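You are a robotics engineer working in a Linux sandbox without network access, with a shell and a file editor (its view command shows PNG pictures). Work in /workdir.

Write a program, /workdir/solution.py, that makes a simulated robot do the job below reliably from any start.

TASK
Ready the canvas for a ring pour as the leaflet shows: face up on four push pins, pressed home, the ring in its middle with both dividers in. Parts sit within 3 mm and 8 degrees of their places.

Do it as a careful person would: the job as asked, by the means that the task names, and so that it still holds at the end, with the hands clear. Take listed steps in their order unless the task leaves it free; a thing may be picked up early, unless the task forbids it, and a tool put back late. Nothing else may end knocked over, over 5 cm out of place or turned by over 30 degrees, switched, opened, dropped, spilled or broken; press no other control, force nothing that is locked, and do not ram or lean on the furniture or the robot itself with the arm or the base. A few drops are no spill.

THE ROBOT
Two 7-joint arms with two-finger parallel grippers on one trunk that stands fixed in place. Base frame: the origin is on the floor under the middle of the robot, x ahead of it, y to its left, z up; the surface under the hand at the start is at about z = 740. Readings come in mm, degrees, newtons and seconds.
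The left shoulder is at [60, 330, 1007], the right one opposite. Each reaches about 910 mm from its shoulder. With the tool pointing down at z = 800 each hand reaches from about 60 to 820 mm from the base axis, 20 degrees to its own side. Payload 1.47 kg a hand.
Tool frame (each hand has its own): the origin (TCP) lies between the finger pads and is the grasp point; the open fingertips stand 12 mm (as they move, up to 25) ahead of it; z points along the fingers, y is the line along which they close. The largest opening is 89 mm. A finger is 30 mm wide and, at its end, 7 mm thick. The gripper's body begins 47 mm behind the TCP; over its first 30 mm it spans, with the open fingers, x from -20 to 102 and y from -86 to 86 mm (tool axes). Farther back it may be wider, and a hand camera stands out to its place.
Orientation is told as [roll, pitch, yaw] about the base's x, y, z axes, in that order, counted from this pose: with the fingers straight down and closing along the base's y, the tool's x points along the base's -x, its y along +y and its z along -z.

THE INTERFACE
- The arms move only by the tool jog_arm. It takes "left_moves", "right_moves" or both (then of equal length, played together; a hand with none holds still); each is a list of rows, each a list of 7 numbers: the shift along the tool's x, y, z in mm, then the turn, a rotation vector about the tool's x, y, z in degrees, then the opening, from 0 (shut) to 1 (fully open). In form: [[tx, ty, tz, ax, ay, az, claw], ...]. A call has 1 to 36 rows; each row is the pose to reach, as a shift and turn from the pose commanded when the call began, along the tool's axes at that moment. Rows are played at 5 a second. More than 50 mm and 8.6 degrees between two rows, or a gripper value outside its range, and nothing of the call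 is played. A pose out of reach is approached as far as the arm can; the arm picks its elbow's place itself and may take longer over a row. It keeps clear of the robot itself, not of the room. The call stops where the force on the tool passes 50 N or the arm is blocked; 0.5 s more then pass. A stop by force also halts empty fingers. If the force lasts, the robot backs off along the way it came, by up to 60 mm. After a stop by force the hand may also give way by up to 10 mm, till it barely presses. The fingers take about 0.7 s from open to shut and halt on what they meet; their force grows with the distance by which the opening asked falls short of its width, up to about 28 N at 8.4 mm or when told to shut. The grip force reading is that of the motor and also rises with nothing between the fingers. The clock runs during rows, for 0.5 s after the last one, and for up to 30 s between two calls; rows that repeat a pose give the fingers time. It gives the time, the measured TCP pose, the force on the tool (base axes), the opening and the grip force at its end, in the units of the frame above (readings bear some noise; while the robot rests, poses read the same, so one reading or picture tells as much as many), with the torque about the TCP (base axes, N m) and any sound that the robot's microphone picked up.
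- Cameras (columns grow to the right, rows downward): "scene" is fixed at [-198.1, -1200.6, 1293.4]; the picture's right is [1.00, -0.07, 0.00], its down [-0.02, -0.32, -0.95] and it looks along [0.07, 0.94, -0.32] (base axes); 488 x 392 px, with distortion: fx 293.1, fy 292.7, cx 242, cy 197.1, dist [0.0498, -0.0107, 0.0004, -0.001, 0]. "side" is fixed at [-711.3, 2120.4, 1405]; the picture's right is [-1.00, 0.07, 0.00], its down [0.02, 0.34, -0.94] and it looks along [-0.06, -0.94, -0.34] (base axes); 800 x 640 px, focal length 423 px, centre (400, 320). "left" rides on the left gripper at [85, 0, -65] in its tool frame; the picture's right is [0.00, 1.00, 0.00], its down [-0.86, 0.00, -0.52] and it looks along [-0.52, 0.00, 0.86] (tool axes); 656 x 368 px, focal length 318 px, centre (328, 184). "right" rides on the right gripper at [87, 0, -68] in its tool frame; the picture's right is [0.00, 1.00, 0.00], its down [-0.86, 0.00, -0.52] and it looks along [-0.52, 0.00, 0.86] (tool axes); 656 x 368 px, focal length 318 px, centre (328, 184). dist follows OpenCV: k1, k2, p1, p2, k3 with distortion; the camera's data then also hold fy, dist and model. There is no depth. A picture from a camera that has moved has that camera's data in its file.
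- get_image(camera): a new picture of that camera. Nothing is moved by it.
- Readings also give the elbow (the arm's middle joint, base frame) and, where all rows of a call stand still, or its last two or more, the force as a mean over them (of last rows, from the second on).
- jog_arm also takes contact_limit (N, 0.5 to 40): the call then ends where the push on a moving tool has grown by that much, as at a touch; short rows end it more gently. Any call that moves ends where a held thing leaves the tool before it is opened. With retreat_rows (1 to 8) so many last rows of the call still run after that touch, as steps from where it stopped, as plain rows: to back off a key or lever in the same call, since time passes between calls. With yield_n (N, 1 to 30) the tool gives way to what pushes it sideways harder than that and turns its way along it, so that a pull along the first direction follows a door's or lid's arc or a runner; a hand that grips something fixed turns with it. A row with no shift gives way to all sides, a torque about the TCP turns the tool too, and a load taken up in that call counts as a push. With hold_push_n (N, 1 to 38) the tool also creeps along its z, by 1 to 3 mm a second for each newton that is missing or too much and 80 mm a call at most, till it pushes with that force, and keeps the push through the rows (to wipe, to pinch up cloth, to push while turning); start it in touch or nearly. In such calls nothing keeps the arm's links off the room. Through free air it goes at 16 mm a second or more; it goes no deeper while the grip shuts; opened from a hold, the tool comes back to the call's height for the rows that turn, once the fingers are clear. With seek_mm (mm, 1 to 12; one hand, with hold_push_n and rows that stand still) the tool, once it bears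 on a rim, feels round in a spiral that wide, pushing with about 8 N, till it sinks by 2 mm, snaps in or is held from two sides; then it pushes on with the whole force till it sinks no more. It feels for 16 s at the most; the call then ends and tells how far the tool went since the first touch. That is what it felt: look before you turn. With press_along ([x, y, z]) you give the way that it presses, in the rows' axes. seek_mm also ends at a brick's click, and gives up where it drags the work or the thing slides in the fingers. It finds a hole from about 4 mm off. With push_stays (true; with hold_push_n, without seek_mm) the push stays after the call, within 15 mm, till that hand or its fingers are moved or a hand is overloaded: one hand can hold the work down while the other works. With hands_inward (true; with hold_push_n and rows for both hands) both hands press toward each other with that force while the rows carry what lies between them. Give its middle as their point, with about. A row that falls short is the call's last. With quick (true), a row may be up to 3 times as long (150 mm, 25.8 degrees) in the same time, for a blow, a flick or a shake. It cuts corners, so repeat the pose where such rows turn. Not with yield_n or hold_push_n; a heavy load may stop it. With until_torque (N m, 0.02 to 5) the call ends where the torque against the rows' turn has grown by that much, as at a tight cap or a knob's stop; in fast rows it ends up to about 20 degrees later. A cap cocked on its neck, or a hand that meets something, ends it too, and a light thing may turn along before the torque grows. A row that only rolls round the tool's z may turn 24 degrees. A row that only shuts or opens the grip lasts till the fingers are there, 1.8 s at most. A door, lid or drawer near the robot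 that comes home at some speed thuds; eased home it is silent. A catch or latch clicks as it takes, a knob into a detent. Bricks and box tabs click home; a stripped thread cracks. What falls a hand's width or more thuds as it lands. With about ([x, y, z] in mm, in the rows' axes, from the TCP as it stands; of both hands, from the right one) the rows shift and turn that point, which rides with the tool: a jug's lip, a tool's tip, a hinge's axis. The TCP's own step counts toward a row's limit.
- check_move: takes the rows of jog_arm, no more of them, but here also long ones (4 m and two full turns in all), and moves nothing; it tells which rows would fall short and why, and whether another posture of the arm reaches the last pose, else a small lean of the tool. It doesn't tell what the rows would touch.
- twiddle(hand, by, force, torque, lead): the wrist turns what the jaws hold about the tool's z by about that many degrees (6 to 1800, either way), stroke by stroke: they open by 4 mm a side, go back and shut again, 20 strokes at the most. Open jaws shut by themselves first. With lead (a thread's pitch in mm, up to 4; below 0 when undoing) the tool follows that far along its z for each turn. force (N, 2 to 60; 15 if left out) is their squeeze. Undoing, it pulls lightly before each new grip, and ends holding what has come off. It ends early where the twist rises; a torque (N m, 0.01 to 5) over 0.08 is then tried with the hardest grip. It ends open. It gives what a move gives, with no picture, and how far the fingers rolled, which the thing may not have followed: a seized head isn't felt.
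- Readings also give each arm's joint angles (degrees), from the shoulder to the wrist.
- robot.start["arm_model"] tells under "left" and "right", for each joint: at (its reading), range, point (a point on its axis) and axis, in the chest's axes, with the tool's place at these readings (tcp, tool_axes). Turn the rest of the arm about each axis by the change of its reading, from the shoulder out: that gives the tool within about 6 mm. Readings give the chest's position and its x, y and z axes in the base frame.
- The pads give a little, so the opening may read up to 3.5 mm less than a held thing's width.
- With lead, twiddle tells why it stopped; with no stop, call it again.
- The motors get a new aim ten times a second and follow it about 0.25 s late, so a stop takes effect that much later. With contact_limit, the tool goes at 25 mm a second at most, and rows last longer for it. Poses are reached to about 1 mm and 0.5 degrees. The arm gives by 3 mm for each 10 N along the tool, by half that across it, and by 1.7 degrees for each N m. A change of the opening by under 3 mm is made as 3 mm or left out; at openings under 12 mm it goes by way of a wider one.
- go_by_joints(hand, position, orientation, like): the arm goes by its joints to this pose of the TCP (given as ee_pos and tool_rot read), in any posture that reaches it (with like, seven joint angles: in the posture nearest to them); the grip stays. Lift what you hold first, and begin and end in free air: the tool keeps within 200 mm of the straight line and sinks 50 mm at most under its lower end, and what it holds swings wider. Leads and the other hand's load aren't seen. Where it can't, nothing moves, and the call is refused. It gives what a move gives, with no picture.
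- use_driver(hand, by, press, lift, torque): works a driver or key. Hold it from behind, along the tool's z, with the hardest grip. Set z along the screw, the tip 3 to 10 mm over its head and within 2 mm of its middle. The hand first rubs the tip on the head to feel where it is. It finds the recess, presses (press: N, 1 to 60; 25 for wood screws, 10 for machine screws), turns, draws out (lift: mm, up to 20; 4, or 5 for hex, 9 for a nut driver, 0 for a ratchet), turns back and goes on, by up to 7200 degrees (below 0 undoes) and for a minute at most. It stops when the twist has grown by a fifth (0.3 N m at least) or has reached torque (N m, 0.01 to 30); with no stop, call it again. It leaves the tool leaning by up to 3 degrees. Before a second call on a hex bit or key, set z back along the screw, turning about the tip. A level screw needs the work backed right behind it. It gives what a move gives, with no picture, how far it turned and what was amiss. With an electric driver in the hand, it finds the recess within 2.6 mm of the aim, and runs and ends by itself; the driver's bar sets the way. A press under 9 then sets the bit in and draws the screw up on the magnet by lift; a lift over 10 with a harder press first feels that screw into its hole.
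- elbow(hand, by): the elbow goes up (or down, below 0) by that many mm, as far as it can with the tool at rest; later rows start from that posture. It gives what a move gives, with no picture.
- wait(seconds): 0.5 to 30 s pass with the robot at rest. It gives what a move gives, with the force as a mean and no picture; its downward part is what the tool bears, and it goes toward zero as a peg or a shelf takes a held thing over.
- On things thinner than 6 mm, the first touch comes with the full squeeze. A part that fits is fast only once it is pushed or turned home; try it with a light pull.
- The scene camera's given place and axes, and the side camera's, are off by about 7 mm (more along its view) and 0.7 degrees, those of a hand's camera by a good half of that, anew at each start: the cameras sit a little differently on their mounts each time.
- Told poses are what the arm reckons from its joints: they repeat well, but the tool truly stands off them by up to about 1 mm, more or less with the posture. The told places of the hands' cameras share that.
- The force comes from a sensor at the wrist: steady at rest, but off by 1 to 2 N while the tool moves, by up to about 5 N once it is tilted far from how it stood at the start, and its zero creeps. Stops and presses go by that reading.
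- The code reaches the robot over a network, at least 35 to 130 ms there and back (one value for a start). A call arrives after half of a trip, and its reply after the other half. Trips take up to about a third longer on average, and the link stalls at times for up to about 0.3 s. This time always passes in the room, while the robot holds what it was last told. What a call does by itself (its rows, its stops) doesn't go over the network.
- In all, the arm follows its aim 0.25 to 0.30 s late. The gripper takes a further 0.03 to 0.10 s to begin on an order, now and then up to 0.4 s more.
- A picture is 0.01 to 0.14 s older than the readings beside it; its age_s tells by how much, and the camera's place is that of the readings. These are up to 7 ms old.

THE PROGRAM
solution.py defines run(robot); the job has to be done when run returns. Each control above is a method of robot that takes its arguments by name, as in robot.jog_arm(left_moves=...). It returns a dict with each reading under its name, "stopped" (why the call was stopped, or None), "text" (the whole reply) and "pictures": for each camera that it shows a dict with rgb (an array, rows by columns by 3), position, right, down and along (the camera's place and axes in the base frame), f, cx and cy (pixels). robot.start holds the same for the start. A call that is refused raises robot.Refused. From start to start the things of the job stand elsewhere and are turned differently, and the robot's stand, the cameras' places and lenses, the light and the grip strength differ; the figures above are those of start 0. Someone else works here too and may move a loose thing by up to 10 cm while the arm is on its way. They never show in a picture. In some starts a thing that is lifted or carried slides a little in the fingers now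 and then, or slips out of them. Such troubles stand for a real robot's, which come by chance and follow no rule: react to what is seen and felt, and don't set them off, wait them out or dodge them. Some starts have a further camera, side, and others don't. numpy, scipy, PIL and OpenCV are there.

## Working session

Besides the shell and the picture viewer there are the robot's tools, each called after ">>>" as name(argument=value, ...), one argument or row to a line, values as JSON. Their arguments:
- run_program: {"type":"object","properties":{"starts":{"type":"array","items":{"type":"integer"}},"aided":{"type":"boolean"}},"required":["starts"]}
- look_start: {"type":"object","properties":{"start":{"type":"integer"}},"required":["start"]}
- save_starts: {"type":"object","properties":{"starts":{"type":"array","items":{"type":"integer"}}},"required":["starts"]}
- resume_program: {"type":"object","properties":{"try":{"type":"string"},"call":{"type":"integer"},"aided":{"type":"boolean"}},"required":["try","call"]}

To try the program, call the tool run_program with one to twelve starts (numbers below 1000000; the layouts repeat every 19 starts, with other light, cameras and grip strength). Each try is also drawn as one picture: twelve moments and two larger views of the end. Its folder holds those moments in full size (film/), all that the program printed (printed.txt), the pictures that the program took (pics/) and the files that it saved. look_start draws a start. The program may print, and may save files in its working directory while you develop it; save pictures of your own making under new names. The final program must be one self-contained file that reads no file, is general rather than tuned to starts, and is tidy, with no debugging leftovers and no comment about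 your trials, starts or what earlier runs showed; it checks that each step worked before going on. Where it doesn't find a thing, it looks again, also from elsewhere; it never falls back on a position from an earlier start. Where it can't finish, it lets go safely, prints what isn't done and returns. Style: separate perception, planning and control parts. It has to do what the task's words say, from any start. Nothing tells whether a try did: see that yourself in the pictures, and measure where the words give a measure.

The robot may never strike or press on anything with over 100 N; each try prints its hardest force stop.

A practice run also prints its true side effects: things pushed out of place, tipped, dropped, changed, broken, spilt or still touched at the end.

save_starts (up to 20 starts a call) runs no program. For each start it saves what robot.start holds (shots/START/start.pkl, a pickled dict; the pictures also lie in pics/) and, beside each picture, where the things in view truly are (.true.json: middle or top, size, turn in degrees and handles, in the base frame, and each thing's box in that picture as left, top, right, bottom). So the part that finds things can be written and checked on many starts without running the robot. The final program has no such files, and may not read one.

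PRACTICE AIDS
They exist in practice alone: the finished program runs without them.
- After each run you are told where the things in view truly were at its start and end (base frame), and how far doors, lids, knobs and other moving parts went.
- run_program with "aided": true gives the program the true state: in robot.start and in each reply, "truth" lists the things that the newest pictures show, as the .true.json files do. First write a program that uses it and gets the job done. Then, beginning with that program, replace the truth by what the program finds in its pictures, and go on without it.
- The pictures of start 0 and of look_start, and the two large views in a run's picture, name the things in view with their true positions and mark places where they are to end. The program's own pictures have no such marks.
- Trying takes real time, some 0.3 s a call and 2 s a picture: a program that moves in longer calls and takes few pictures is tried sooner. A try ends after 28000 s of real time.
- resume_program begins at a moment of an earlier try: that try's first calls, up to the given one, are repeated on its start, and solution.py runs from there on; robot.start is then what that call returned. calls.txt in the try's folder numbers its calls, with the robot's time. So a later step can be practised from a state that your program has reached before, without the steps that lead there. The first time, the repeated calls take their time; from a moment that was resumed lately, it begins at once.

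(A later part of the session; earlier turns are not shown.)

```bash
cd /workdir && cat src/f_plan.py; cat src/e_kin.py
```

```text
# ======================================================================================
# Planning: views and grips
# ======================================================================================

def finger_reach(opening):
    """How far the fingertips stand ahead of the TCP."""
    return float(np.interp(opening, *FINGER_REACH))


def gripper_boxes(opening):
    """The gripper as boxes in the tool frame, each by two opposite corners; the fingers come first."""
    inner, tip = opening / 2, finger_reach(opening)
    finger = np.array([[[-PAD_HALF, inner, tip - 38], [PAD_HALF, inner + 7, tip]],
                       [[-8, inner, tip - 50], [8, inner + 12, tip - 9]],
                       [[-16, inner, -47], [16, inner + 30, tip - 35]],
                       [[-20, inner, -75], [20, min(inner + 51, 86), -28]]])
    rest = [[[-37, -52, -220], [37, 52, -47]], [[20, -25, -110], [110, 25, -55]]]
    return np.concatenate([finger, np.sort(finger * [1, -1, 1], axis=1), rest])


def box_corners(pose, boxes):
    return [pose[0] + np.stack(np.meshgrid(*box.T), -1).reshape(-1, 3) @ pose[1].T for box in boxes]


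def distances(pose, opening, points):
    """How far each of the nearer points is from the gripper."""
    local = (points - pose[0]) @ pose[1]
    local = local[np.abs(local).max(1) < 260][:, None]
    boxes = gripper_boxes(opening)
    outside = np.maximum(np.maximum(boxes[:, 0] - local, local - boxes[:, 1]), 0)
    return np.linalg.norm(outside, axis=-1).min(1)


def clearance(pose, opening, points):
    return float(distances(pose, opening, points).min(initial=100.0))


def camera_pose(target, distance, axes):
    """The tool pose at which the hand's camera looks straight at the target."""
    return np.asarray(target) - axes @ (CAMERA_PLACE + distance * CAMERA_SIGHT), axes


def plan_views(kinematics, scene, target, distance, pitch, count=2):
    """Poses from which to look at a place from well apart directions."""
    points, options = scene.obstacles(), []
    for yaw in range(0, 360, 30):
        for lean, farther in ((pitch, 0), (pitch - 15, 15), (pitch - 15, 70)):
            pose = camera_pose(target, distance + farther, tool_axes(yaw, lean))
            room = kinematics.room(*pose)
            if room > 6 and clearance(pose, FULL_OPENING, points) > 12:
                options.append((min(room, 25) - farther / 3 - abs(yaw - 180) / 30, yaw, pose))
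                break
    chosen = []
    for _, yaw, pose in sorted(options, key=lambda option: -option[0]):
        if len(chosen) < count and all(abs(wrap(yaw - other)) >= 90 for other, _ in chosen):
            chosen.append((yaw, pose))
    if len(chosen) < 2:
        raise Miss("there is no room to look")
    return [pose for _, pose in chosen]


SLANT, UNDER = unit([0, 1, -1]), unit([0, -1, -1])    # how the right and the left fingers point as a part is passed


@dataclass
class Grip:
    """Where the hand goes with what opening, the width that it then meets, and how far short it may stop."""

    pose: tuple
    opening: float
    width: float
    cost: float = 0.0
    play: float = 5.0


def best_grip(grips, kinematics, points, least=1.5):
    """The cheapest of the grips that keep clear of the points and are in reach, or None."""
    rated = []
    for grip in grips:
        room = np.minimum(*(distances(grip.pose, opening, points) for opening in (grip.opening, grip.width)))
        if room.min(initial=100.0) >= least:
            crowding = np.linalg.norm(np.maximum(5.0 - room, 0))
            rated.append((grip.cost + 0.3 * crowding - room.min(initial=5.0), grip))
    for _, grip in sorted(rated, key=lambda entry: entry[0]):
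        if kinematics.room(*grip.pose) > 6:
            return grip
    return None


def grip_height(pin, opening):
    """The TCP's height at which the fingertips stay just above what the pin lies on."""
    return min(hull[:, 2].min() for hull in pin.hulls()[3:]) + 2.0 + finger_reach(opening)


def passing_grips(pin):
    """Grips on the wide flange that leave the head standing out, on the side away from the camera."""
    if abs(pin.axis[2] - 0.08) > 0.15:
        return []
    way = level(pin.axis)
    return [Grip((at_height(pin.centre + (PAD_HALF - inside) * way, grip_height(pin, 2 * PIN_RADIUS)), frame(-EZ, way)),
                 opening, 2 * PIN_RADIUS, 0.4 * abs(inside - 5) + 0.2 * (30 - opening))
            for inside in (5.0, 7.0, 9.0) for opening in (30.0, 27.0, 24.0)]


def shifting_grips(pin):
    """Any grips by which a pin can be taken out of a tight spot: by its sides, or from tip to head."""
    height = pin.middle[2] - 5 + finger_reach(2 * PIN_RADIUS)
    if abs(pin.axis[2]) > 0.8:
        return [Grip((at_height(pin.centre, height), tool_axes(yaw)), 30.0, 2 * PIN_RADIUS) for yaw in range(0, 360, 30)]
    grips, length = [], PIN_TIP - PIN_HEAD
    for way in (level(pin.axis), -level(pin.axis)):
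        for skew in (0, -15, 15):
            axes = frame(-EZ, turn(EZ, skew) @ way)
            grips += [Grip((at_height(pin.along(along), height), axes), opening, 2 * PIN_RADIUS,
                           0.1 * abs(along + 6) + 0.1 * abs(skew) + 0.2 * (32 - opening))
                      for along in (-28, -22, -12, -6, 0, 6, 11) for opening in (32.0, 28.0, 24.0 + abs(skew) / 4)]
        across = np.cross(EZ, way)
        grips += [Grip((at_height(pin.along((PIN_TIP + PIN_HEAD) / 2) + aside * across, height), frame(-EZ, across)),
                       length + spare, length, 3.0 + 0.1 * abs(aside) + 0.2 * (10 - spare))
                  for aside in (-11, -8, 0, 8, 11) for spare in (10.0, 5.0) if abs(pin.axis[2]) < 0.3]
    return grips


def free_places(scene, near, points, nearness=0.03):
    """Places on the board, the best first: well clear of the points and near the given place."""
    places = scene.board.top(BOARD_HALF - 45)
    places = places[np.unique(np.round(places / 30), axis=0, return_index=True)[1]]
    distances = cKDTree(points[:, :2]).query(places[:, :2])[0]
    distances[[scene.canvas.within(place, CANVAS_HALF) for place in places]] = 0
    return places[np.argsort(nearness * gap(places, near) - np.minimum(distances, 50))][:20]


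def low_route(points, begin, end, radius, least):
    """Places by way of which a load gets from begin to end lowest over the points, and the height of its underside."""
    def height(a, b):
        way = (b - a)[:2]
        shares = np.clip((points[:, :2] - a[:2]) @ way / (way @ way + 1e-9), 0, 1)
        return points[gap(points[:, :2], a[:2] + shares[:, None] * way) < radius, 2].max(initial=least)

    routes = [[begin, end]] + [[begin, begin + (end - begin) * share + step * heading(angle), end]
                               for share in (0, 0.5) for step in (30, 60) for angle in range(0, 360, 45)]
    rated = [(max(height(a, b) for a, b in zip(route, route[1:])), route) for route in routes]
    top, route = min(rated, key=lambda entry: entry[0] + 0.15 * sum(gap(a, b) for a, b in zip(entry[1], entry[1][1:])))
    return route[1:], top + 8.0


def laying_pose(arm, picker, scene):
    """A pose in which the arm's pin lies on the board, ready for the picker's passing grip. Gives it and the place."""
    points, along = scene.obstacles(), arm.load.axis
    corners = np.concatenate(box_corners(Arm.HOME, gripper_boxes(arm.width)))
    flattest = min((tool_axes(0, pitch) for pitch in (0, 45, -30)), key=lambda axes: abs((axes @ along)[2]))
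    for place in free_places(scene, scene.board.point(30, 230 * arm.side), points):
        for way in (-90, -45, 0, 45, 90):
            axes = turn(EZ, way - bearing(flattest @ along)) @ flattest
            surface = arm.load.surface() @ axes.T
            lowest = min(surface[:, 2].min(), (corners @ axes.T)[:, 2].min())
            pose = at_height(place - surface.mean(0), place[2] - lowest), axes
            if (clearance(pose, arm.width + 14, points) > 10 and arm.kinematics.room(*pose) > 10
                    and best_grip(passing_grips(Pin.lying(place, way, BOARD_Z)), picker.kinematics, points, least=10)):
                return pose, place + PIN_RADIUS * EZ
    raise Miss("there is no room to lay a pin down")


# ======================================================================================
# Planning: turning the canvas over
# ======================================================================================

LIFTED_TILT, LANDING_TILT, LEAVING_PITCH = 15.0, 12.0, 42.0
LIFTED_HEIGHT, TURNING_ROOM = 30.0, 165.0
EDGE_DEPTH = 20.0    # how far the fingers reach over the canvas's edge


def bar_grips(canvas):
    """Grips across the right bar of the face-down canvas."""
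    width = CANVAS_HALF - WELL_HALF
    return [Grip((at_height(canvas.point(along, width / 2 - CANVAS_HALF), BOARD_Z + 4.5 + finger_reach(width)),
                  tool_axes(canvas.yaw + 180)), opening, width, 0.3 * abs(along) + 0.2 * (48 - opening))
            for along in (0, -12, 12, -24, 24) for opening in (48.0, 42.0, 36.0)]


def turning_pose(place, tilt, swivel, height):
    """The pose of the canvas with its left edge raised by tilt, swivelled, and its lowest corner at that height.

    It stands off to the side from which it would topple onto place.
    """
    swivelled = place.axes @ turn(EZ, swivel)
    axes = swivelled @ turn(EX, tilt)
    box = [[-CANVAS_HALF, -CANVAS_HALF, -CANVAS_HEIGHT / 2], [CANVAS_HALF, CANVAS_HALF, CANVAS_HEIGHT / 2 + PIN_LENGTH]]
    lowest = box_corners((0.0, axes), np.array([box]))[0][:, 2].min()
    return place.point(0, 0, height - lowest) + 72 * np.sin(np.radians(tilt)) ** 2 * swivelled[:, 1], axes


def turning_path(place):
    """The canvas's poses as it is turned over. Its lower edge stays level, so that it can't twist in the grip."""
    keys = np.array([[LIFTED_TILT, 0, LIFTED_HEIGHT], [60, 0, 16], [90, 15, 16], [102, 50, 16], [112, 100, 16],
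                     [140, 150, 16], [180 - LANDING_TILT, 180, 12]])
    marks = np.r_[0, np.cumsum(np.linalg.norm(np.diff(keys[:, :2], axis=0), axis=1))]
    stations = np.column_stack([np.interp(np.linspace(-15, marks[-1] + 20, 72), marks, key) for key in keys.T])
    return [turning_pose(place, *station) for station in ndimage.gaussian_filter1d(stations, 2.0, axis=0, mode="nearest")]


def edge_grip(slab):
    """The pose for taking the left edge of the lifted canvas by its two faces."""
    position = slab.world([0, CANVAS_HALF - EDGE_DEPTH + finger_reach(CANVAS_HEIGHT), 0])
    return position, slab.axes @ frame(-EY, EX)


def lowering_poses(place):
    """Poses and openings with which the lower finger lets the held edge down while the far pins stand."""
    poses, span = [], CANVAS_HALF + HOLE_HALF + PIN_PROFILE[0, 1]
    for share in np.linspace(0, 1, 19):
        tilt, opening = LANDING_TILT * (1 - share), CANVAS_HEIGHT + 6 + 27 * share
        edge = place.point(0, CANVAS_HALF - span, 3 * share) + place.axes @ turn(EX, tilt) @ [0, span, PIN_LENGTH]
        hand = place.axes @ turn(EX, LANDING_TILT + (LEAVING_PITCH - LANDING_TILT) * share)
        poses.append((edge + hand @ [0, finger_reach(opening) - EDGE_DEPTH, opening / 2], hand @ frame(-EY, -EX), opening))
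    return poses


def canvas_place(scene):
    """A place with room all round for turning the canvas, as near as may be to its first one."""
    others = cKDTree(scene.obstacles(but=[scene.canvas])[:, :2])
    places = [Square(scene.home.point(x, y), scene.home.yaw) for x in range(-40, 11, 5) for y in range(-30, 31, 5)]
    return max(places, key=lambda place: min(others.query(place.centre[:2])[0], TURNING_ROOM)
               - 0.1 * gap(place.centre, scene.home.centre))


# ======================================================================================
# Planning: ring and dividers
# ======================================================================================

def ring_grips(ring):
    """Grips round the outside of the ring."""
    width = 2 * RING_RADIUS
    return [Grip((ring.centre + (finger_reach(width) - depth) * EZ, tool_axes(yaw)), opening, width,
                 0.01 * abs(yaw - 200) + 0.2 * (74 - opening) + 0.2 * (24 - depth))
            for yaw in range(60, 340, 15) for opening in (74.0, 68.0, 64.0) for depth in (24.0, 14.0)]


def easiest(arm, poses):
    """The one of the tool poses that leaves the joints most room and needs least turning."""
    return max(poses, key=lambda pose: min(arm.kinematics.room(*pose), 40)
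               - 0.1 * np.linalg.norm(rotvec(pose[1] @ arm.axes.T)))


def divider_grips(plate):
    """Grips on the faces at a divider's top; the teal one's is off its middle, where the pink one will cross it."""
    down = -EZ if plate.axes[2, 2] < -0.995 else plate.axes[:, 2]
    if down[2] > -0.5:
        return []
    aside, back = 0.0 if plate.name == "pink" else PAD_HALF + 4.0, finger_reach(DIVIDER_THICKNESS) - 11.5
    return [Grip((plate.centre + aside * way - back * down, frame(down, way)), opening, DIVIDER_THICKNESS,
                 0.1 * (22 - opening) - 3 * way[0], play=4.0)
            for way in (plate.axes[:, 0], -plate.axes[:, 0]) for opening in (22.0, 14.0)]


def pinching_grips(plate, turns=(0,)):
    """Poses just over a lying divider, from which the fingers go down round its edges.

    turns: by how much the tool's x is turned from the plate's z. Unturned, the top is left free for the other hand.
    """
    grips = []
    for angle in turns if plate.bare == DIVIDER_HEIGHT and plate.face[2] > 0.4 else ():
        axes = frame(-plate.face, turn(plate.face, angle) @ plate.axes[:, 2])
        width = DIVIDER_HEIGHT if angle % 180 else 2 * DIVIDER_HALF
        grips += [Grip((plate.middle + along * axes[:, 0] + (finger_reach(width) + 2.5) * plate.face, axes),
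                       width + spare, width, 0.1 * abs(along - 8 * (angle == 0)) + 0.3 * (9 - spare))
                  for along in (8, 2, 15, 24) + (-8, -15, -24) * (angle != 0) for spare in (9.0, 5.0)]
    return grips


def divider_laying_pose(arm, picker, scene):
    """A pose in which the arm's pinched divider lies beside the ring, ready for the picker."""
    points, best = scene.obstacles(), (-np.inf, None)
    for x, y in ((-58, 58), (-58, -58), (58, 58), (58, -58)):
        for yaw in (90, 180, 270, 0):
            axes = tool_axes(scene.canvas.yaw + yaw)
            pose = scene.canvas.point(x, y, DIVIDER_THICKNESS) - axes @ arm.load.middle, axes
            plate = arm.load.carried(Arm.HOME, pose)
            grip = best_grip(pinching_grips(plate), picker.kinematics, points)
            if grip and best_grip([Grip((pose[0] + 3 * EZ, axes), arm.width + 10, arm.width)], arm.kinematics, points):
                room = min(arm.kinematics.room(*pose), picker.kinematics.room(*grip.pose), 30)
                best = max(best, (room - 0.1 * gap(pose[0], arm.position), pose), key=lambda entry: entry[0])
    if best[1] is None:
        raise Miss("there is no room to lay a divider down")
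    return best[1]
# ======================================================================================
# Planning: the arms' reach
# ======================================================================================

class Kinematics:
    """The joint model of one arm, for choosing motions that stay within the joints' ranges."""

    def __init__(self, start, name):
        model = start["arm_model"][name]
        chest, axes = np.array(start["chest position"]), np.array(start["chest axes"])
        self.zero = np.array(model["at"], float)
        self.limits = np.array(model["range"], float)
        self.points = chest + np.array(model["point"]) @ axes
        self.axes = np.array([unit(a) for a in np.array(model["axis"]) @ axes])
        self.tcp = chest + np.array(model["tcp"]) @ axes
        self.tool = Rotation.from_matrix((np.array(model["tool_axes"]) @ axes).T).as_matrix()

    def forward(self, joints):
        steps = Rotation.from_rotvec(self.axes * np.radians(joints - self.zero)[:, None]).as_matrix()
        rot, shift, points, axes = np.eye(3), np.zeros(3), [], []
        for step, point, axis in zip(steps, self.points, self.axes):
            points.append(rot @ point + shift)
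            axes.append(rot @ axis)
            shift = shift + rot @ (point - step @ point)
            rot = rot @ step
        return rot @ self.tcp + shift, rot @ self.tool, np.array(points), np.array(axes)

    def solve(self, position, axes, joints):
        """Joint angles near the given ones for a pose, and whether they reach it."""
        joints = np.array(joints, float)
        for _ in range(25):
            tcp, tool, points, joint_axes = self.forward(joints)
            error = np.r_[(position - tcp) / 300, np.radians(rotvec(axes @ tool.T))]
            if np.linalg.norm(error) < 1e-3:
                return joints, True
            jacobian = np.r_[np.cross(joint_axes, tcp - points).T / 300, joint_axes.T]
            step = jacobian.T @ np.linalg.solve(jacobian @ jacobian.T + 1e-4 * np.eye(6), error)
            joints += np.degrees(step * min(1.0, 0.3 / np.abs(step).max()))
        return joints, False

    def margin(self, joints):
        return min((joints - self.limits[:, 0]).min(), (self.limits[:, 1] - joints).min())

    def follow(self, poses, joints):
        """The joints at the end of a path, and their least distance from a limit on the way."""
        least = np.inf
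        for position, axes in poses:
            joints, reached = self.solve(position, axes, joints)
            least = min(least, self.margin(joints) if reached else -360.0)
        return joints, least

    def natural(self, position, axes):
        """The elbow-up posture for a pose, or None where there is none."""
        shoulder = self.points[0]
        swing = bearing(position - shoulder) * self.axes[0][2]
        seed = np.array([swing, 5.0, 0.0, 120.0, 0.0, 55.0, 0.0])
        begin = self.forward(seed)[:2]
        joints, least = self.follow(path_between(begin, (position, axes), 8), seed)
        joints[6] = wrap(joints[6])
        return joints if least > -360 else None

    def drawn_in(self, position, axes):
        """The position, moved level towards the shoulder as far as it takes to keep the elbow bent."""
        for _ in range(10):
            joints = self.natural(position, axes)
            if gap(position, self.points[0]) < 600 or (joints is not None and joints[3] > 32):
                break
            position = position + 15 * level(self.points[0] - position)
        return position

    def room(self, position, axes):
        """How many degrees the elbow-up posture for a pose keeps from the joints' limits."""
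        joints = self.natural(position, axes)
        return -360.0 if joints is None else self.margin(joints)


def path_between(begin, end, count, laps=0, ease=False):
    """Poses from begin to end: straight, the tool's z swung the short way, with extra laps about it."""
    (p0, r0), (p1, r1) = begin, end
    swing, twist = swing_and_twist(r0, r1)
    shares = np.arange(1, count + 1) / count
    if ease:
        shares = shares - 0.6 * np.sin(2 * np.pi * shares) / (2 * np.pi)
    return [(p0 + (p1 - p0) * s,
             Rotation.from_rotvec(swing * s, degrees=True).as_matrix() @ r0 @ turn(EZ, (twist + 360 * laps) * s))
            for s in shares]


def swing_and_twist(r0, r1):
    normal = np.cross(r0[:, 2], r1[:, 2])
    size = np.linalg.norm(normal)
    swing = normal / max(size, 1e-9) * np.degrees(np.arctan2(size, r0[:, 2] @ r1[:, 2]))
    rest = (Rotation.from_rotvec(swing, degrees=True).as_matrix() @ r0).T @ r1
    return swing, np.degrees(np.arctan2(rest[1, 0], rest[0, 0]))
```

```bash
cd /workdir && cat src/d_parts.py
```

```text
# ======================================================================================
# Perception: pins, ring and dividers
# ======================================================================================

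class Body:
    """A rigid part with a pose. Its kinds tell their shape (hulls, outline) and their colour."""

    def __init__(self, centre, axes):
        self.centre, self.axes = np.array(centre, float), axes
        self.support = 0.0    # how much of its outline the last fit found

    def placed(self, centre, axes=None):
        other = copy.copy(self)
        other.centre, other.axes = np.array(centre, float), self.axes if axes is None else axes
        return other

    def carried(self, old, new):
        """The part after the pose that it is fixed in has gone from old to new."""
        spin = new[1] @ old[1].T
        return self.placed(new[0] + spin @ (self.centre - old[0]), spin @ self.axes)

    def world(self, points):
        return self.centre + np.asarray(points) @ self.axes.T

    def circle(self, radius, height, count):
        angles = np.linspace(0, 2 * np.pi, count, endpoint=False)
        return self.world(np.column_stack([radius * np.cos(angles), radius * np.sin(angles), np.full(count, height)]))

    @property
    def middle(self):
        points = np.concatenate(self.hulls())
        return (points.min(0) + points.max(0)) / 2

    def edges(self, view, reach):
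        """The points of the outline that no finger covers or backs, and the edges found for them."""
        points, tangents, outwards = self.outline(view.position)
        found, normals, good = find_edges(view, -self.colour(view), points, tangents, outwards, reach, 0.05)
        found = colour_step(view, found, normals)
        free = ~view.on_finger(np.where(good[:, None], found, view.project(points)) + 2.5 * normals)
        return points[free], found[free], normals[free], good[free]

    def fit(self, views, reaches=(5, 3, 2, 2), firm=()):
        """The part fitted to its outline in the views. firm: the shifts (0-2) and turns (3-5) that are known."""
        weights = np.array([2.0 if k in firm else 0.04 for k in range(6)])
        x = np.zeros(6)

        def moved(x):
            return self.placed(self.world(x[:3]), self.axes @ Rotation.from_rotvec(x[3:], degrees=True).as_matrix())

        for reach in reaches:
            begin = moved(x)
            edges = [begin.edges(view, reach) for view in views]

            def misfit(x):
                trial = moved(x)
                return np.concatenate([
                    edge_misfit(view, trial.world((points - begin.centre) @ begin.axes), found, normals)[good]
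                    for view, (points, found, normals, good) in zip(views, edges)])

            def cost(x):
                errors = misfit(x)
                return np.r_[np.sign(errors) * 0.7 * np.sqrt(np.log1p((errors / 0.7) ** 2)), weights * x]

            x = least_squares(cost, x, max_nfev=15).x
        fitted = moved(x)
        looked = max(20 * len(views), sum(len(edge[3]) for edge in edges))
        fitted.support = np.sum(np.exp(-(misfit(x) / 0.8) ** 2)) / looked
        return fitted

    def match(self, view, reach, colour=None):
        """Slides the part across the view by up to reach mm, onto its colour. Gives (score, part)."""
        colour = self.colour(view) if colour is None else colour
        middle = self.middle
        spot, scale = view.project(middle), view.scale(middle)
        size = min(int(1.2 * np.abs(view.project(np.concatenate(self.hulls())) - spot).max()) + 4, 200)
        reach, corner = int(reach * scale) + 1, np.round(np.clip(spot, -3000, 3000)).astype(int) - size
        body = view.cover(self.hulls(), (2 * size + 1,) * 2, corner).astype(np.float32)
        halo = cv2.dilate(body, np.ones((2 * (size // 8) + 3,) * 2)) - body
        shift = np.float32([[1, 0, reach - corner[0]], [0, 1, reach - corner[1]]])
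        window = cv2.warpAffine(colour.astype(np.float32), shift, (2 * (size + reach) + 1,) * 2)
        score = cv2.matchTemplate(window, (body - 0.7 * halo) / max(body.sum(), 1), cv2.TM_CCORR)
        i, j = np.unravel_index(np.argmax(score), score.shape)
        found = view.position + view.rays(spot + [j - reach, i - reach]) * view.focal / scale
        return float(score[i, j]), self.placed(self.centre + found - middle)

    def triangulate(self, views, reach, firm=()):
        """The pose of the part, which is within reach of this one, from two or more views."""
        middles = [self.match(view, reach)[1].middle for view in views]
        found = self.placed(self.centre - self.middle + meeting_point([view.position for view in views], middles, self.middle))
        return max((guess.fit(views, firm=firm) for guess in (self, found)), key=lambda part: part.support)


class Pin(Body):
    """A push pin, from the middle of its wide flange; its z is the way that the needle points."""

    ON_FLOOR = (0, 4)

    @classmethod
    def lying(cls, middle, yaw, floor):
        flange = middle - (PIN_HEAD + PIN_SEAT) / 2 * heading(yaw)
        return cls(at_height(flange, floor + PIN_RADIUS), frame(heading(yaw) + 0.08 * EZ, EZ))

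    @classmethod
    def leaning(cls, middle, yaw, rise):
        axis = turn(heading(yaw - 90), rise) @ heading(yaw)
        return cls(middle - (PIN_HEAD + PIN_SEAT) / 2 * axis, frame(axis, EZ))

    @classmethod
    def seated(cls, hole):
        return cls(hole + PIN_SEAT * EZ, frame(-EZ, EX))

    @property
    def axis(self):
        return self.axes[:, 2]

    @property
    def middle(self):
        return self.along((PIN_HEAD + PIN_SEAT) / 2)

    def along(self, distance):
        return self.centre + distance * self.axis

    def hulls(self):
        rims = [self.circle(radius, height, 20) for height, radius in PIN_PROFILE]
        return [np.concatenate(pair) for pair in zip(rims, rims[1:])]

    def surface(self):
        return np.concatenate(self.hulls() + [[self.along(h) for h in np.linspace(PIN_SEAT, PIN_TIP, 5)]])

    def outline(self, eye):
        """Points of the body's outline as seen from eye, with tangents and outward directions."""
        spokes = self.circle(1.0, 0.0, 40) - self.centre
        points, tangents, cores = [], [], []
        for k, core in ((0, 0), (1, 0), (4, 4), (5, 4)):
            points.append(self.along(PIN_PROFILE[k, 0]) + PIN_PROFILE[k, 1] * spokes)
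            tangents.append(np.cross(self.axis, spokes))
            cores.append(np.tile(self.along(PIN_PROFILE[core:core + 2, 0].mean()), (len(spokes), 1)))
        beside = unit(np.cross(self.axis, self.centre - eye))
        for k, count in ((0, 2), (2, 7), (4, 2)):
            for h in np.linspace(PIN_PROFILE[k, 0], PIN_PROFILE[k + 1, 0], count + 2)[1:-1]:
                points.append(self.along(h) + np.interp(h, *PIN_PROFILE.T) * np.array([beside, -beside]))
                tangents.append([self.axis] * 2)
                cores.append([self.along(h)] * 2)
        points, tangents, cores = (np.concatenate(part) for part in (points, tangents, cores))
        rays = (points - eye) / np.linalg.norm(points - eye, axis=1, keepdims=True)
        outwards = np.cross(rays, tangents)
        strength = np.linalg.norm(outwards, axis=1)
        outwards *= (np.sign(np.sum(outwards * (points - cores), 1)) / (strength + 1e-9))[:, None]
        probes = (points + 0.15 * outwards - self.centre)[:, None] + rays[:, None] * np.arange(-28, 28, 0.4)[:, None]
        heights = probes @ self.axis
        radii = np.sqrt(np.maximum(np.sum(probes ** 2, -1) - heights ** 2, 0))
        free = ~np.any(radii < np.interp(heights, *PIN_PROFILE.T, left=-1, right=-1), axis=1) & (strength > 0.4)
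        return points[free], tangents[free], outwards[free]

    @staticmethod
    def colour(view):
        return np.clip((view.red + 0.6 * view.blue - 0.02) / 0.45, 0, 1)


class Ring(Body):
    """The pouring ring, from the middle of its top; its z is up and its x points at a groove."""

    UPRIGHT = (3, 4)

    @classmethod
    def standing(cls, place, floor, yaw=0.0):
        return cls(at_height(place, floor + RING_HEIGHT), turn(EZ, yaw))

    def hulls(self):
        return [np.concatenate([self.circle(RING_RADIUS, height, 24) for height in (0, -RING_HEIGHT)])]

    def surface(self):
        return np.concatenate([self.circle(RING_RADIUS, height, 48) for height in np.linspace(0, -RING_HEIGHT, 5)])

    def outline(self, eye):
        outwards = self.circle(1.0, 0.0, 60) - self.centre
        points = self.centre + RING_RADIUS * outwards
        near = np.sum((eye - points) * outwards, 1) > 0
        points[near] -= RING_HEIGHT * self.axes[:, 2]
        return points, np.cross(self.axes[:, 2], outwards), outwards

    def edges(self, view, reach):
        """On the white canvas, its outline; on the board, where that is faint, the inner edge of its lit rim."""
        if self.centre[2] > BOARD_Z + RING_HEIGHT + CANVAS_HEIGHT + 10:
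            return super().edges(view, reach)
        outwards = self.circle(1.0, 0.0, 60) - self.centre
        points = self.centre + RING_BORE * outwards
        return points, *find_edges(view, np.log(view.grey + 8), points, np.cross(self.axes[:, 2], outwards), outwards, reach, 0.03)

    @staticmethod
    def colour(view):
        shade = np.log((cv2.GaussianBlur(view.grey, (0, 0), 0.7) + 8) / (np.percentile(view.grey, 70) + 8))
        return np.clip(-0.3 - 1.6 * shade, 0, 1) * (np.abs(view.red) < 0.3)

    def groove_yaw(self, views):
        """The bearing of a groove; the ribs to each side of the grooves show as bright lines."""
        yaws = np.arange(-45, 45, 0.5)
        ribs = np.array([[r, side * RIB_HALF, 0.0] for r in np.linspace(*RIB_SPAN, 6) for side in (-1, 1)])
        ribs = np.concatenate([ribs @ turn(EZ, 90 * k).T for k in range(4)])
        points = self.centre + np.array([ribs @ turn(EZ, yaw).T for yaw in yaws])
        score = np.zeros(len(yaws))
        for view in views:
            shade = np.log(view.grey + 8)
            ridges = cv2.GaussianBlur(shade, (0, 0), 0.7) - cv2.GaussianBlur(shade, (0, 0), 2.0)
            score += np.clip(sample(ridges, view.project(points)), -0.1, 0.1).mean(1)
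        return yaws[np.argmax(score)]


class Divider(Body):
    """A divider, from the middle of its top edge; its x runs along that edge and its z down the plate."""

    def __init__(self, name, centre, axes, bare=DIVIDER_HEIGHT):
        super().__init__(centre, axes)
        self.name, self.bare = name, bare    # bare: how far down from its top it can be seen

    @property
    def face(self):
        """The direction of its upper face."""
        return self.axes[:, 1] * np.sign(self.axes[2, 1] + 1e-9)

    def hulls(self):
        return [self.world([[x, y, z] for x in (-DIVIDER_HALF, DIVIDER_HALF) for y in (-1, 1) for z in (0, self.bare)])]

    def surface(self):
        return self.world([[x, 0, z] for x in np.linspace(-DIVIDER_HALF, DIVIDER_HALF, 14) for z in np.linspace(0, self.bare, 9)])

    def laid_flat(self):
        down = level(self.axes[:, 2])
        return self.placed(self.middle - self.bare / 2 * down, frame(down, level(self.axes[:, 0])))

    def agreement(self, views, patches):
        """How well the plate covers just the patches of its colour, from 0 to 1."""
        covers = [view.cover(self.hulls(), patch.shape) > 0 for view, patch in zip(views, patches)]
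        return (sum(np.sum(cover & patch) for cover, patch in zip(covers, patches))
                / max(sum(np.sum(cover | patch) for cover, patch in zip(covers, patches)), 1))

    def right_way_up(self, views):
        """The plate with its top at the proper end: the pink one's slot comes from the top, the teal one's from below."""
        def slot(depths):
            lines = self.world([[[x, 0, z] for z in depths] for x in (-6, -1, 0, 1, 6)])
            shades = np.array([sample(self.colour(view), view.project(lines)).mean(1) for view in views])
            return np.sum(shades[:, [0, 4]].mean(1) - shades[:, 1:4].min(1))

        log("slot", slot(np.arange(3.0, 26)), slot(np.arange(35.0, 58)))
        if (slot(np.arange(3.0, 26)) > slot(np.arange(35.0, 58))) == (self.name == "pink"):
            return self
        return self.placed(self.world([0, 0, DIVIDER_HEIGHT]), self.axes @ turn(EY, 180))

    def outline(self, eye):
        across = [x for x in np.linspace(-DIVIDER_HALF + 3, DIVIDER_HALF - 3, 16) if abs(x) > 6]
        down = np.arange(2.0, self.bare - 5, 2.5)
        rows = [([x, 0, 0], -EZ) for x in across]
        rows += [([side * DIVIDER_HALF, 0, z], side * EX) for z in down for side in (-1, 1)]
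        if self.bare == DIVIDER_HEIGHT:
            rows += [([x, 0, DIVIDER_HEIGHT], EZ) for x in across]
        points, outwards = self.world([row[0] for row in rows]), np.array([row[1] for row in rows]) @ self.axes.T
        normal = self.axes[:, 1] * np.sign((eye - self.centre) @ self.axes[:, 1] + 1e-9)
        rim_shows = np.sum((eye - points) * outwards, 1) > 0
        return points + np.where(rim_shows[:, None], -normal, normal), np.cross(normal, outwards), outwards

    def colour(self, view):
        if self.name == "pink":
            return np.clip((view.red + view.blue - 0.15) / 0.35, 0, 1)
        return np.clip((-view.red - 0.5 * view.blue - 0.1) / 0.25, 0, 1)


def spot_pins(view, scene):
    """The middles of the pins in a view that aren't in the frame, roughly."""
    red, spots = Pin.colour(view), []
    count, labels = cv2.connectedComponents((red > 0.6).astype(np.uint8))
    pinkness = ndimage.mean(view.blue - 0.2 * view.red, labels, np.arange(count))
    red[pinkness[labels] > 0] = 0
    for part in [*scene.seated_pins(), *scene.dividers.values()]:
        red[cv2.dilate(view.cover(part.hulls(), red.shape), np.ones((5, 5))) > 0] = 0
    for _ in range(12):
        depth = cv2.distanceTransform((red > 0.6).astype(np.uint8), cv2.DIST_L2, 3)
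        if depth.max() < 2.5:
            break
        pixel = np.array(np.unravel_index(np.argmax(depth), depth.shape)[::-1], float)
        floor = scene.floor(view.on_level(pixel, BOARD_Z + PIN_RADIUS))
        middle = view.on_level(pixel, floor + PIN_RADIUS)
        score, pin = max((Pin.lying(middle, yaw, floor).match(view, 12, red) for yaw in range(0, 360, 30)),
                         key=lambda match: match[0])
        red[cv2.dilate(view.cover(pin.hulls(), red.shape), np.ones((3, 3))) > 0] = 0
        cv2.circle(red, tuple(int(v) for v in pixel), 2, 0, -1)
        if score > 0.55 and scene.board.within(middle, BOARD_HALF + 120):
            spots.append(view.on_level(view.project(pin.middle), floor + PIN_RADIUS))
    return spots


def measure_loose_pin(views, middle, floor):
    """The pose of the pin that the first view shows at about that place: lying, standing or leaning."""
    matches = sorted((Pin.lying(middle, yaw, floor).match(views[0], 6) for yaw in range(0, 360, 15)),
                     key=lambda match: -match[0])
    best = matches[0][1]
    other_way = next(pin for _, pin in matches if pin.axis @ best.axis < -0.7)
    guesses = [Pin.lying(views[0].on_level(views[0].project(pin.middle), floor + PIN_RADIUS), bearing(pin.axis), floor)
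               .fit(views[:1], (5, 3), Pin.ON_FLOOR) for pin in (best, other_way)]
    guesses += [Pin(at_height(middle, floor - PIN_HEAD), np.eye(3)), Pin.seated(at_height(middle, floor + 3))]
    fits = [pin.triangulate(views, 10) for pin in guesses]
    if max(pin.support for pin in fits) < 0.7:
        guesses = [Pin.leaning(middle + 5 * EZ, yaw, rise) for yaw in range(0, 360, 30) for rise in (-55, -28, 28, 55)]
        guesses.sort(key=lambda pin: -sum(pin.match(view, 12)[0] for view in views))
        fits += [pin.triangulate(views, 12) for pin in guesses[:4]]
    return max(fits, key=lambda pin: pin.support)


def spot_ring(view, surface, half):
    """A ring that stands on a level surface of that half size, roughly, or None."""
    step, dark = 2.0, Ring.colour(view).astype(np.float32)
    dark[cv2.dilate(view.cover(view.fingers, dark.shape), np.ones((15, 15))) > 0] = 0
    plans = [view.plan(dark, surface.centre + rise * EZ, np.max(half) + 40, step) for rise in (RING_HEIGHT, 23, 3)]
    footprint, places = np.min([plan for plan, _ in plans], axis=0), plans[0][1][20:-20, 20:-20]
    radius = step * np.hypot(*np.mgrid[-20:21, -20:21])
    wall, halo = (radius > 20) & (radius < RING_RADIUS - 1), (radius > RING_RADIUS + 3) & (radius < 40)
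    score = cv2.matchTemplate(footprint, np.float32(wall / wall.sum() - halo / halo.sum()), cv2.TM_CCORR)
    score[np.any(np.abs(surface.local(places)[..., :2]) > half, axis=-1)] = 0
    i, j = np.unravel_index(np.argmax(score), score.shape)
    ring = Ring.standing(places[i, j], surface.centre[2]).fit([view], (4, 2), firm=(2, *Ring.UPRIGHT, 5))
    log("spot ring", score[i, j], ring.support, ring.centre)
    return ring if score[i, j] > 0.3 and score[i, j] + ring.support > 0.85 else None


def divider_patch(view, name, board):
    """The pixels that show a divider on or beside the board."""
    colour = Divider(name, board.centre, board.axes).colour(view)
    count, labels, stats, middles = cv2.connectedComponentsWithStats((colour > 0.6).astype(np.uint8))
    places = view.on_level(middles, BOARD_Z + 30)
    areas = stats[:, cv2.CC_STAT_AREA] * (ndimage.mean(view.blue - 0.2 * view.red, labels, np.arange(count)) > 0)
    areas[0] = 0
    areas *= np.all(np.abs(board.local(places)[:, :2]) < BOARD_HALF + [8, 50], axis=1) & (areas > 25)
    return ((areas > 0) & (gap(places, places[np.argmax(areas)]) < 60))[labels]


def patch_place(view, patch, z):
    return view.on_level(np.argwhere(patch).mean(0)[::-1], z)


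def standing_divider(view, name, board, patch):
    """The divider that the patch would show if it stood in its stand, roughly."""
    bare, top = DIVIDER_HEIGHT - STAND_HEIGHT, BOARD_Z + DIVIDER_HEIGHT
    plate = Divider(name, at_height(patch_place(view, patch, top - bare / 2), top), frame(-EZ, board.axes[:, 0]), bare)
    plate.centre = view.on_level(view.project(plate.match(view, 15)[1].centre), top)
    return plate.fit([view], (4, 2), firm=(2, 3, 4))


def stray_divider(views, patches, name, middle):
    """The pose of a divider that lies or leans anyhow, or stands with its lower part hidden, round that middle."""
    upright = np.array([frame(-EZ, heading(yaw)) for yaw in range(0, 180, 6)])
    anyhow = np.array([turn(heading(way), lean) @ frame(heading(yaw), heading(yaw + 90)) for yaw in range(0, 180, 10)
                       for lean in range(0, 91, 15) for way in np.linspace(0, 360, lean // 4 + 1, endpoint=False)])
    shades, guesses = [cv2.GaussianBlur(np.float32(patch), (0, 0), 2.0) for patch in patches], []
    for bare, turns, count in ((DIVIDER_HEIGHT, anyhow, 5), (40.0, upright, 1), (20.0, upright, 1)):
        rim = np.array([[x, 0, z] for x in (-1, -0.4, 0.4, 1) for z in (-1, -0.4, 0.4, 1) if 1 in (abs(x), abs(z))])
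        points = middle + np.concatenate([rim * ([DIVIDER_HALF, 0, bare / 2] + margin * np.ones(3))
                                          for margin in (-3, 3)]) @ turns.transpose(0, 2, 1)
        score = sum(sample(shade, view.project(points)) for view, shade in zip(views, shades)) @ np.repeat([1, -1], len(rim))
        guesses += [Divider(name, middle - bare / 2 * turns[k][:, 2], turns[k], bare) for k in np.argsort(-score)[:count]]
    fits = [guess.fit(views, (9, 6, 3, 2)) for guess in guesses]
    for fit in fits: log("  stray", fit.bare, fit.middle, fit.axes[:, 1], fit.axes[:, 2], round(fit.support, 2), round(fit.agreement(views, patches), 2))
    plate = max(fits, key=lambda fit: fit.support + fit.agreement(views, patches))
    if plate.face[2] > 0.997:
        plate = plate.laid_flat()
    return plate.right_way_up(views) if plate.bare == DIVIDER_HEIGHT else plate


def spot_fitted(views, name, ring, canvas):
    """The divider of that name if the views show it right down in its own grooves, else None."""
    top, yaws = ring.centre + (DIVIDER_TOP - RING_HEIGHT) * EZ, canvas.yaw + DIVIDER_TURNS[name] + np.arange(-15, 15.1, 0.5)
    plate = Divider(name, top, frame(-EZ, EX), DIVIDER_TOP - RING_HEIGHT)
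    along = np.array([x for x in np.linspace(-22, 22, 12) if abs(x) > 7])
    edges = top - 0.5 * EZ + along[:, None] * np.array([heading(yaw) for yaw in yaws])[:, None]
    score = np.min([sample(plate.colour(view), view.project(edges)).mean(1) for view in views], axis=0)
    plate.axes = frame(-EZ, heading(np.average(yaws, weights=np.maximum(score - 0.5 * score.max(), 0) + 1e-9)))
    fitted = plate.fit(views, (6, 3, 2), firm=(0, 1, 3, 4, 5))
    log("shown", name, score.max(), score[[0, -1]], bearing(plate.axes[:, 0]), fitted.support, fitted.centre - top)
    shown = score.max() > max(0.5, 1.3 * score[[0, -1]].max())
    return plate if shown and fitted.support > 0.08 and abs(fitted.centre[2] - top[2]) < 4.0 else None


class Scene:
    """What is known of the things on the board."""

    CORNERS = ((1, 1), (-1, 1), (1, -1), (-1, -1))

    def __init__(self, canvas, block):
        self.canvas, self.block = canvas, block
        self.board = Square(block.point(0, -BLOCK_ON_BOARD, -BLOCK_HEIGHT), canvas.yaw)
        self.home = Square(at_height(canvas.centre, BOARD_Z), canvas.yaw)
        self.face_up = False
        self.filled = []     # the corners of the frame that have their pin
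        self.loose = []      # the other pins
        self.ring = None
        self.dividers = {}   # those that aren't in the ring
        self.fitted = []     # the names of those in the ring
        self.stands = []
        self.checked = False    # whether the ring on the canvas has been seen since anything went wrong

    def hole(self, corner):
        return self.canvas.point(corner[0] * HOLE_HALF, corner[1] * HOLE_HALF)

    def seated_pins(self):
        return [] if self.face_up else [Pin.seated(self.hole(corner)) for corner in self.filled]

    def divider_seat(self, name):
        """A divider as it stands in the ring's grooves."""
        yaw = self.canvas.yaw + DIVIDER_TURNS[name]
        yaw += wrap(bearing(self.ring.axes[:, 0]) - yaw, 90)
        return Divider(name, at_height(self.ring.centre, self.canvas.centre[2] + DIVIDER_TOP),
                       frame(-EZ, heading(yaw)), DIVIDER_TOP - RING_HEIGHT)

    def ring_is_centred(self, tolerance):
        """Whether the ring is within so many mm of the canvas's middle, and turned by under 2.5 times as many degrees."""
        log("ring error", self.canvas.local(self.ring.centre), wrap(bearing(self.ring.axes[:, 0]) - self.canvas.yaw, 90))
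        return (gap(self.ring.centre, self.canvas.centre) < tolerance
                and abs(wrap(bearing(self.ring.axes[:, 0]) - self.canvas.yaw, 90)) < 2.5 * tolerance)

    def floor(self, place):
        """The level on which a thing lies at that place."""
        if self.canvas.within(place, WELL_HALF) and not self.face_up:
            return BOARD_Z + CLOTH
        for square, half in [(self.canvas, CANVAS_HALF), (self.block, BLOCK_HALF), (self.board, BOARD_HALF)]:
            if square.within(place, half):
                return square.centre[2]
        return TABLE_Z

    def obstacles(self, but=()):
        """Points on all that a hand may hit; the space beyond the board, where the leaflet leans, counts too."""
        y, z = np.meshgrid(np.arange(-400, 401, 12.0), np.arange(0, 271, 12.0))
        beyond = np.stack([BOARD_HALF[0] + 12 + 0.45 * z, y, z], -1).reshape(-1, 3)
        clouds = [self.board.centre + beyond @ self.board.axes.T, self.block.top(BLOCK_HALF)]
        clouds += [stand.top(STAND_HALF) for stand in self.stands]
        if self.canvas not in but:
            clouds.append(self.canvas.top(CANVAS_HALF, -1.0 if self.face_up else WELL_HALF - 3))
            clouds += [pin.surface() for pin in self.seated_pins()]
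        parts = [*self.loose, *self.dividers.values(), self.ring]
        if self.ring is not None and self.ring not in but:
            parts += [self.divider_seat(name) for name in self.fitted]
        return np.concatenate(clouds + [part.surface() for part in parts if part is not None and part not in but])
```

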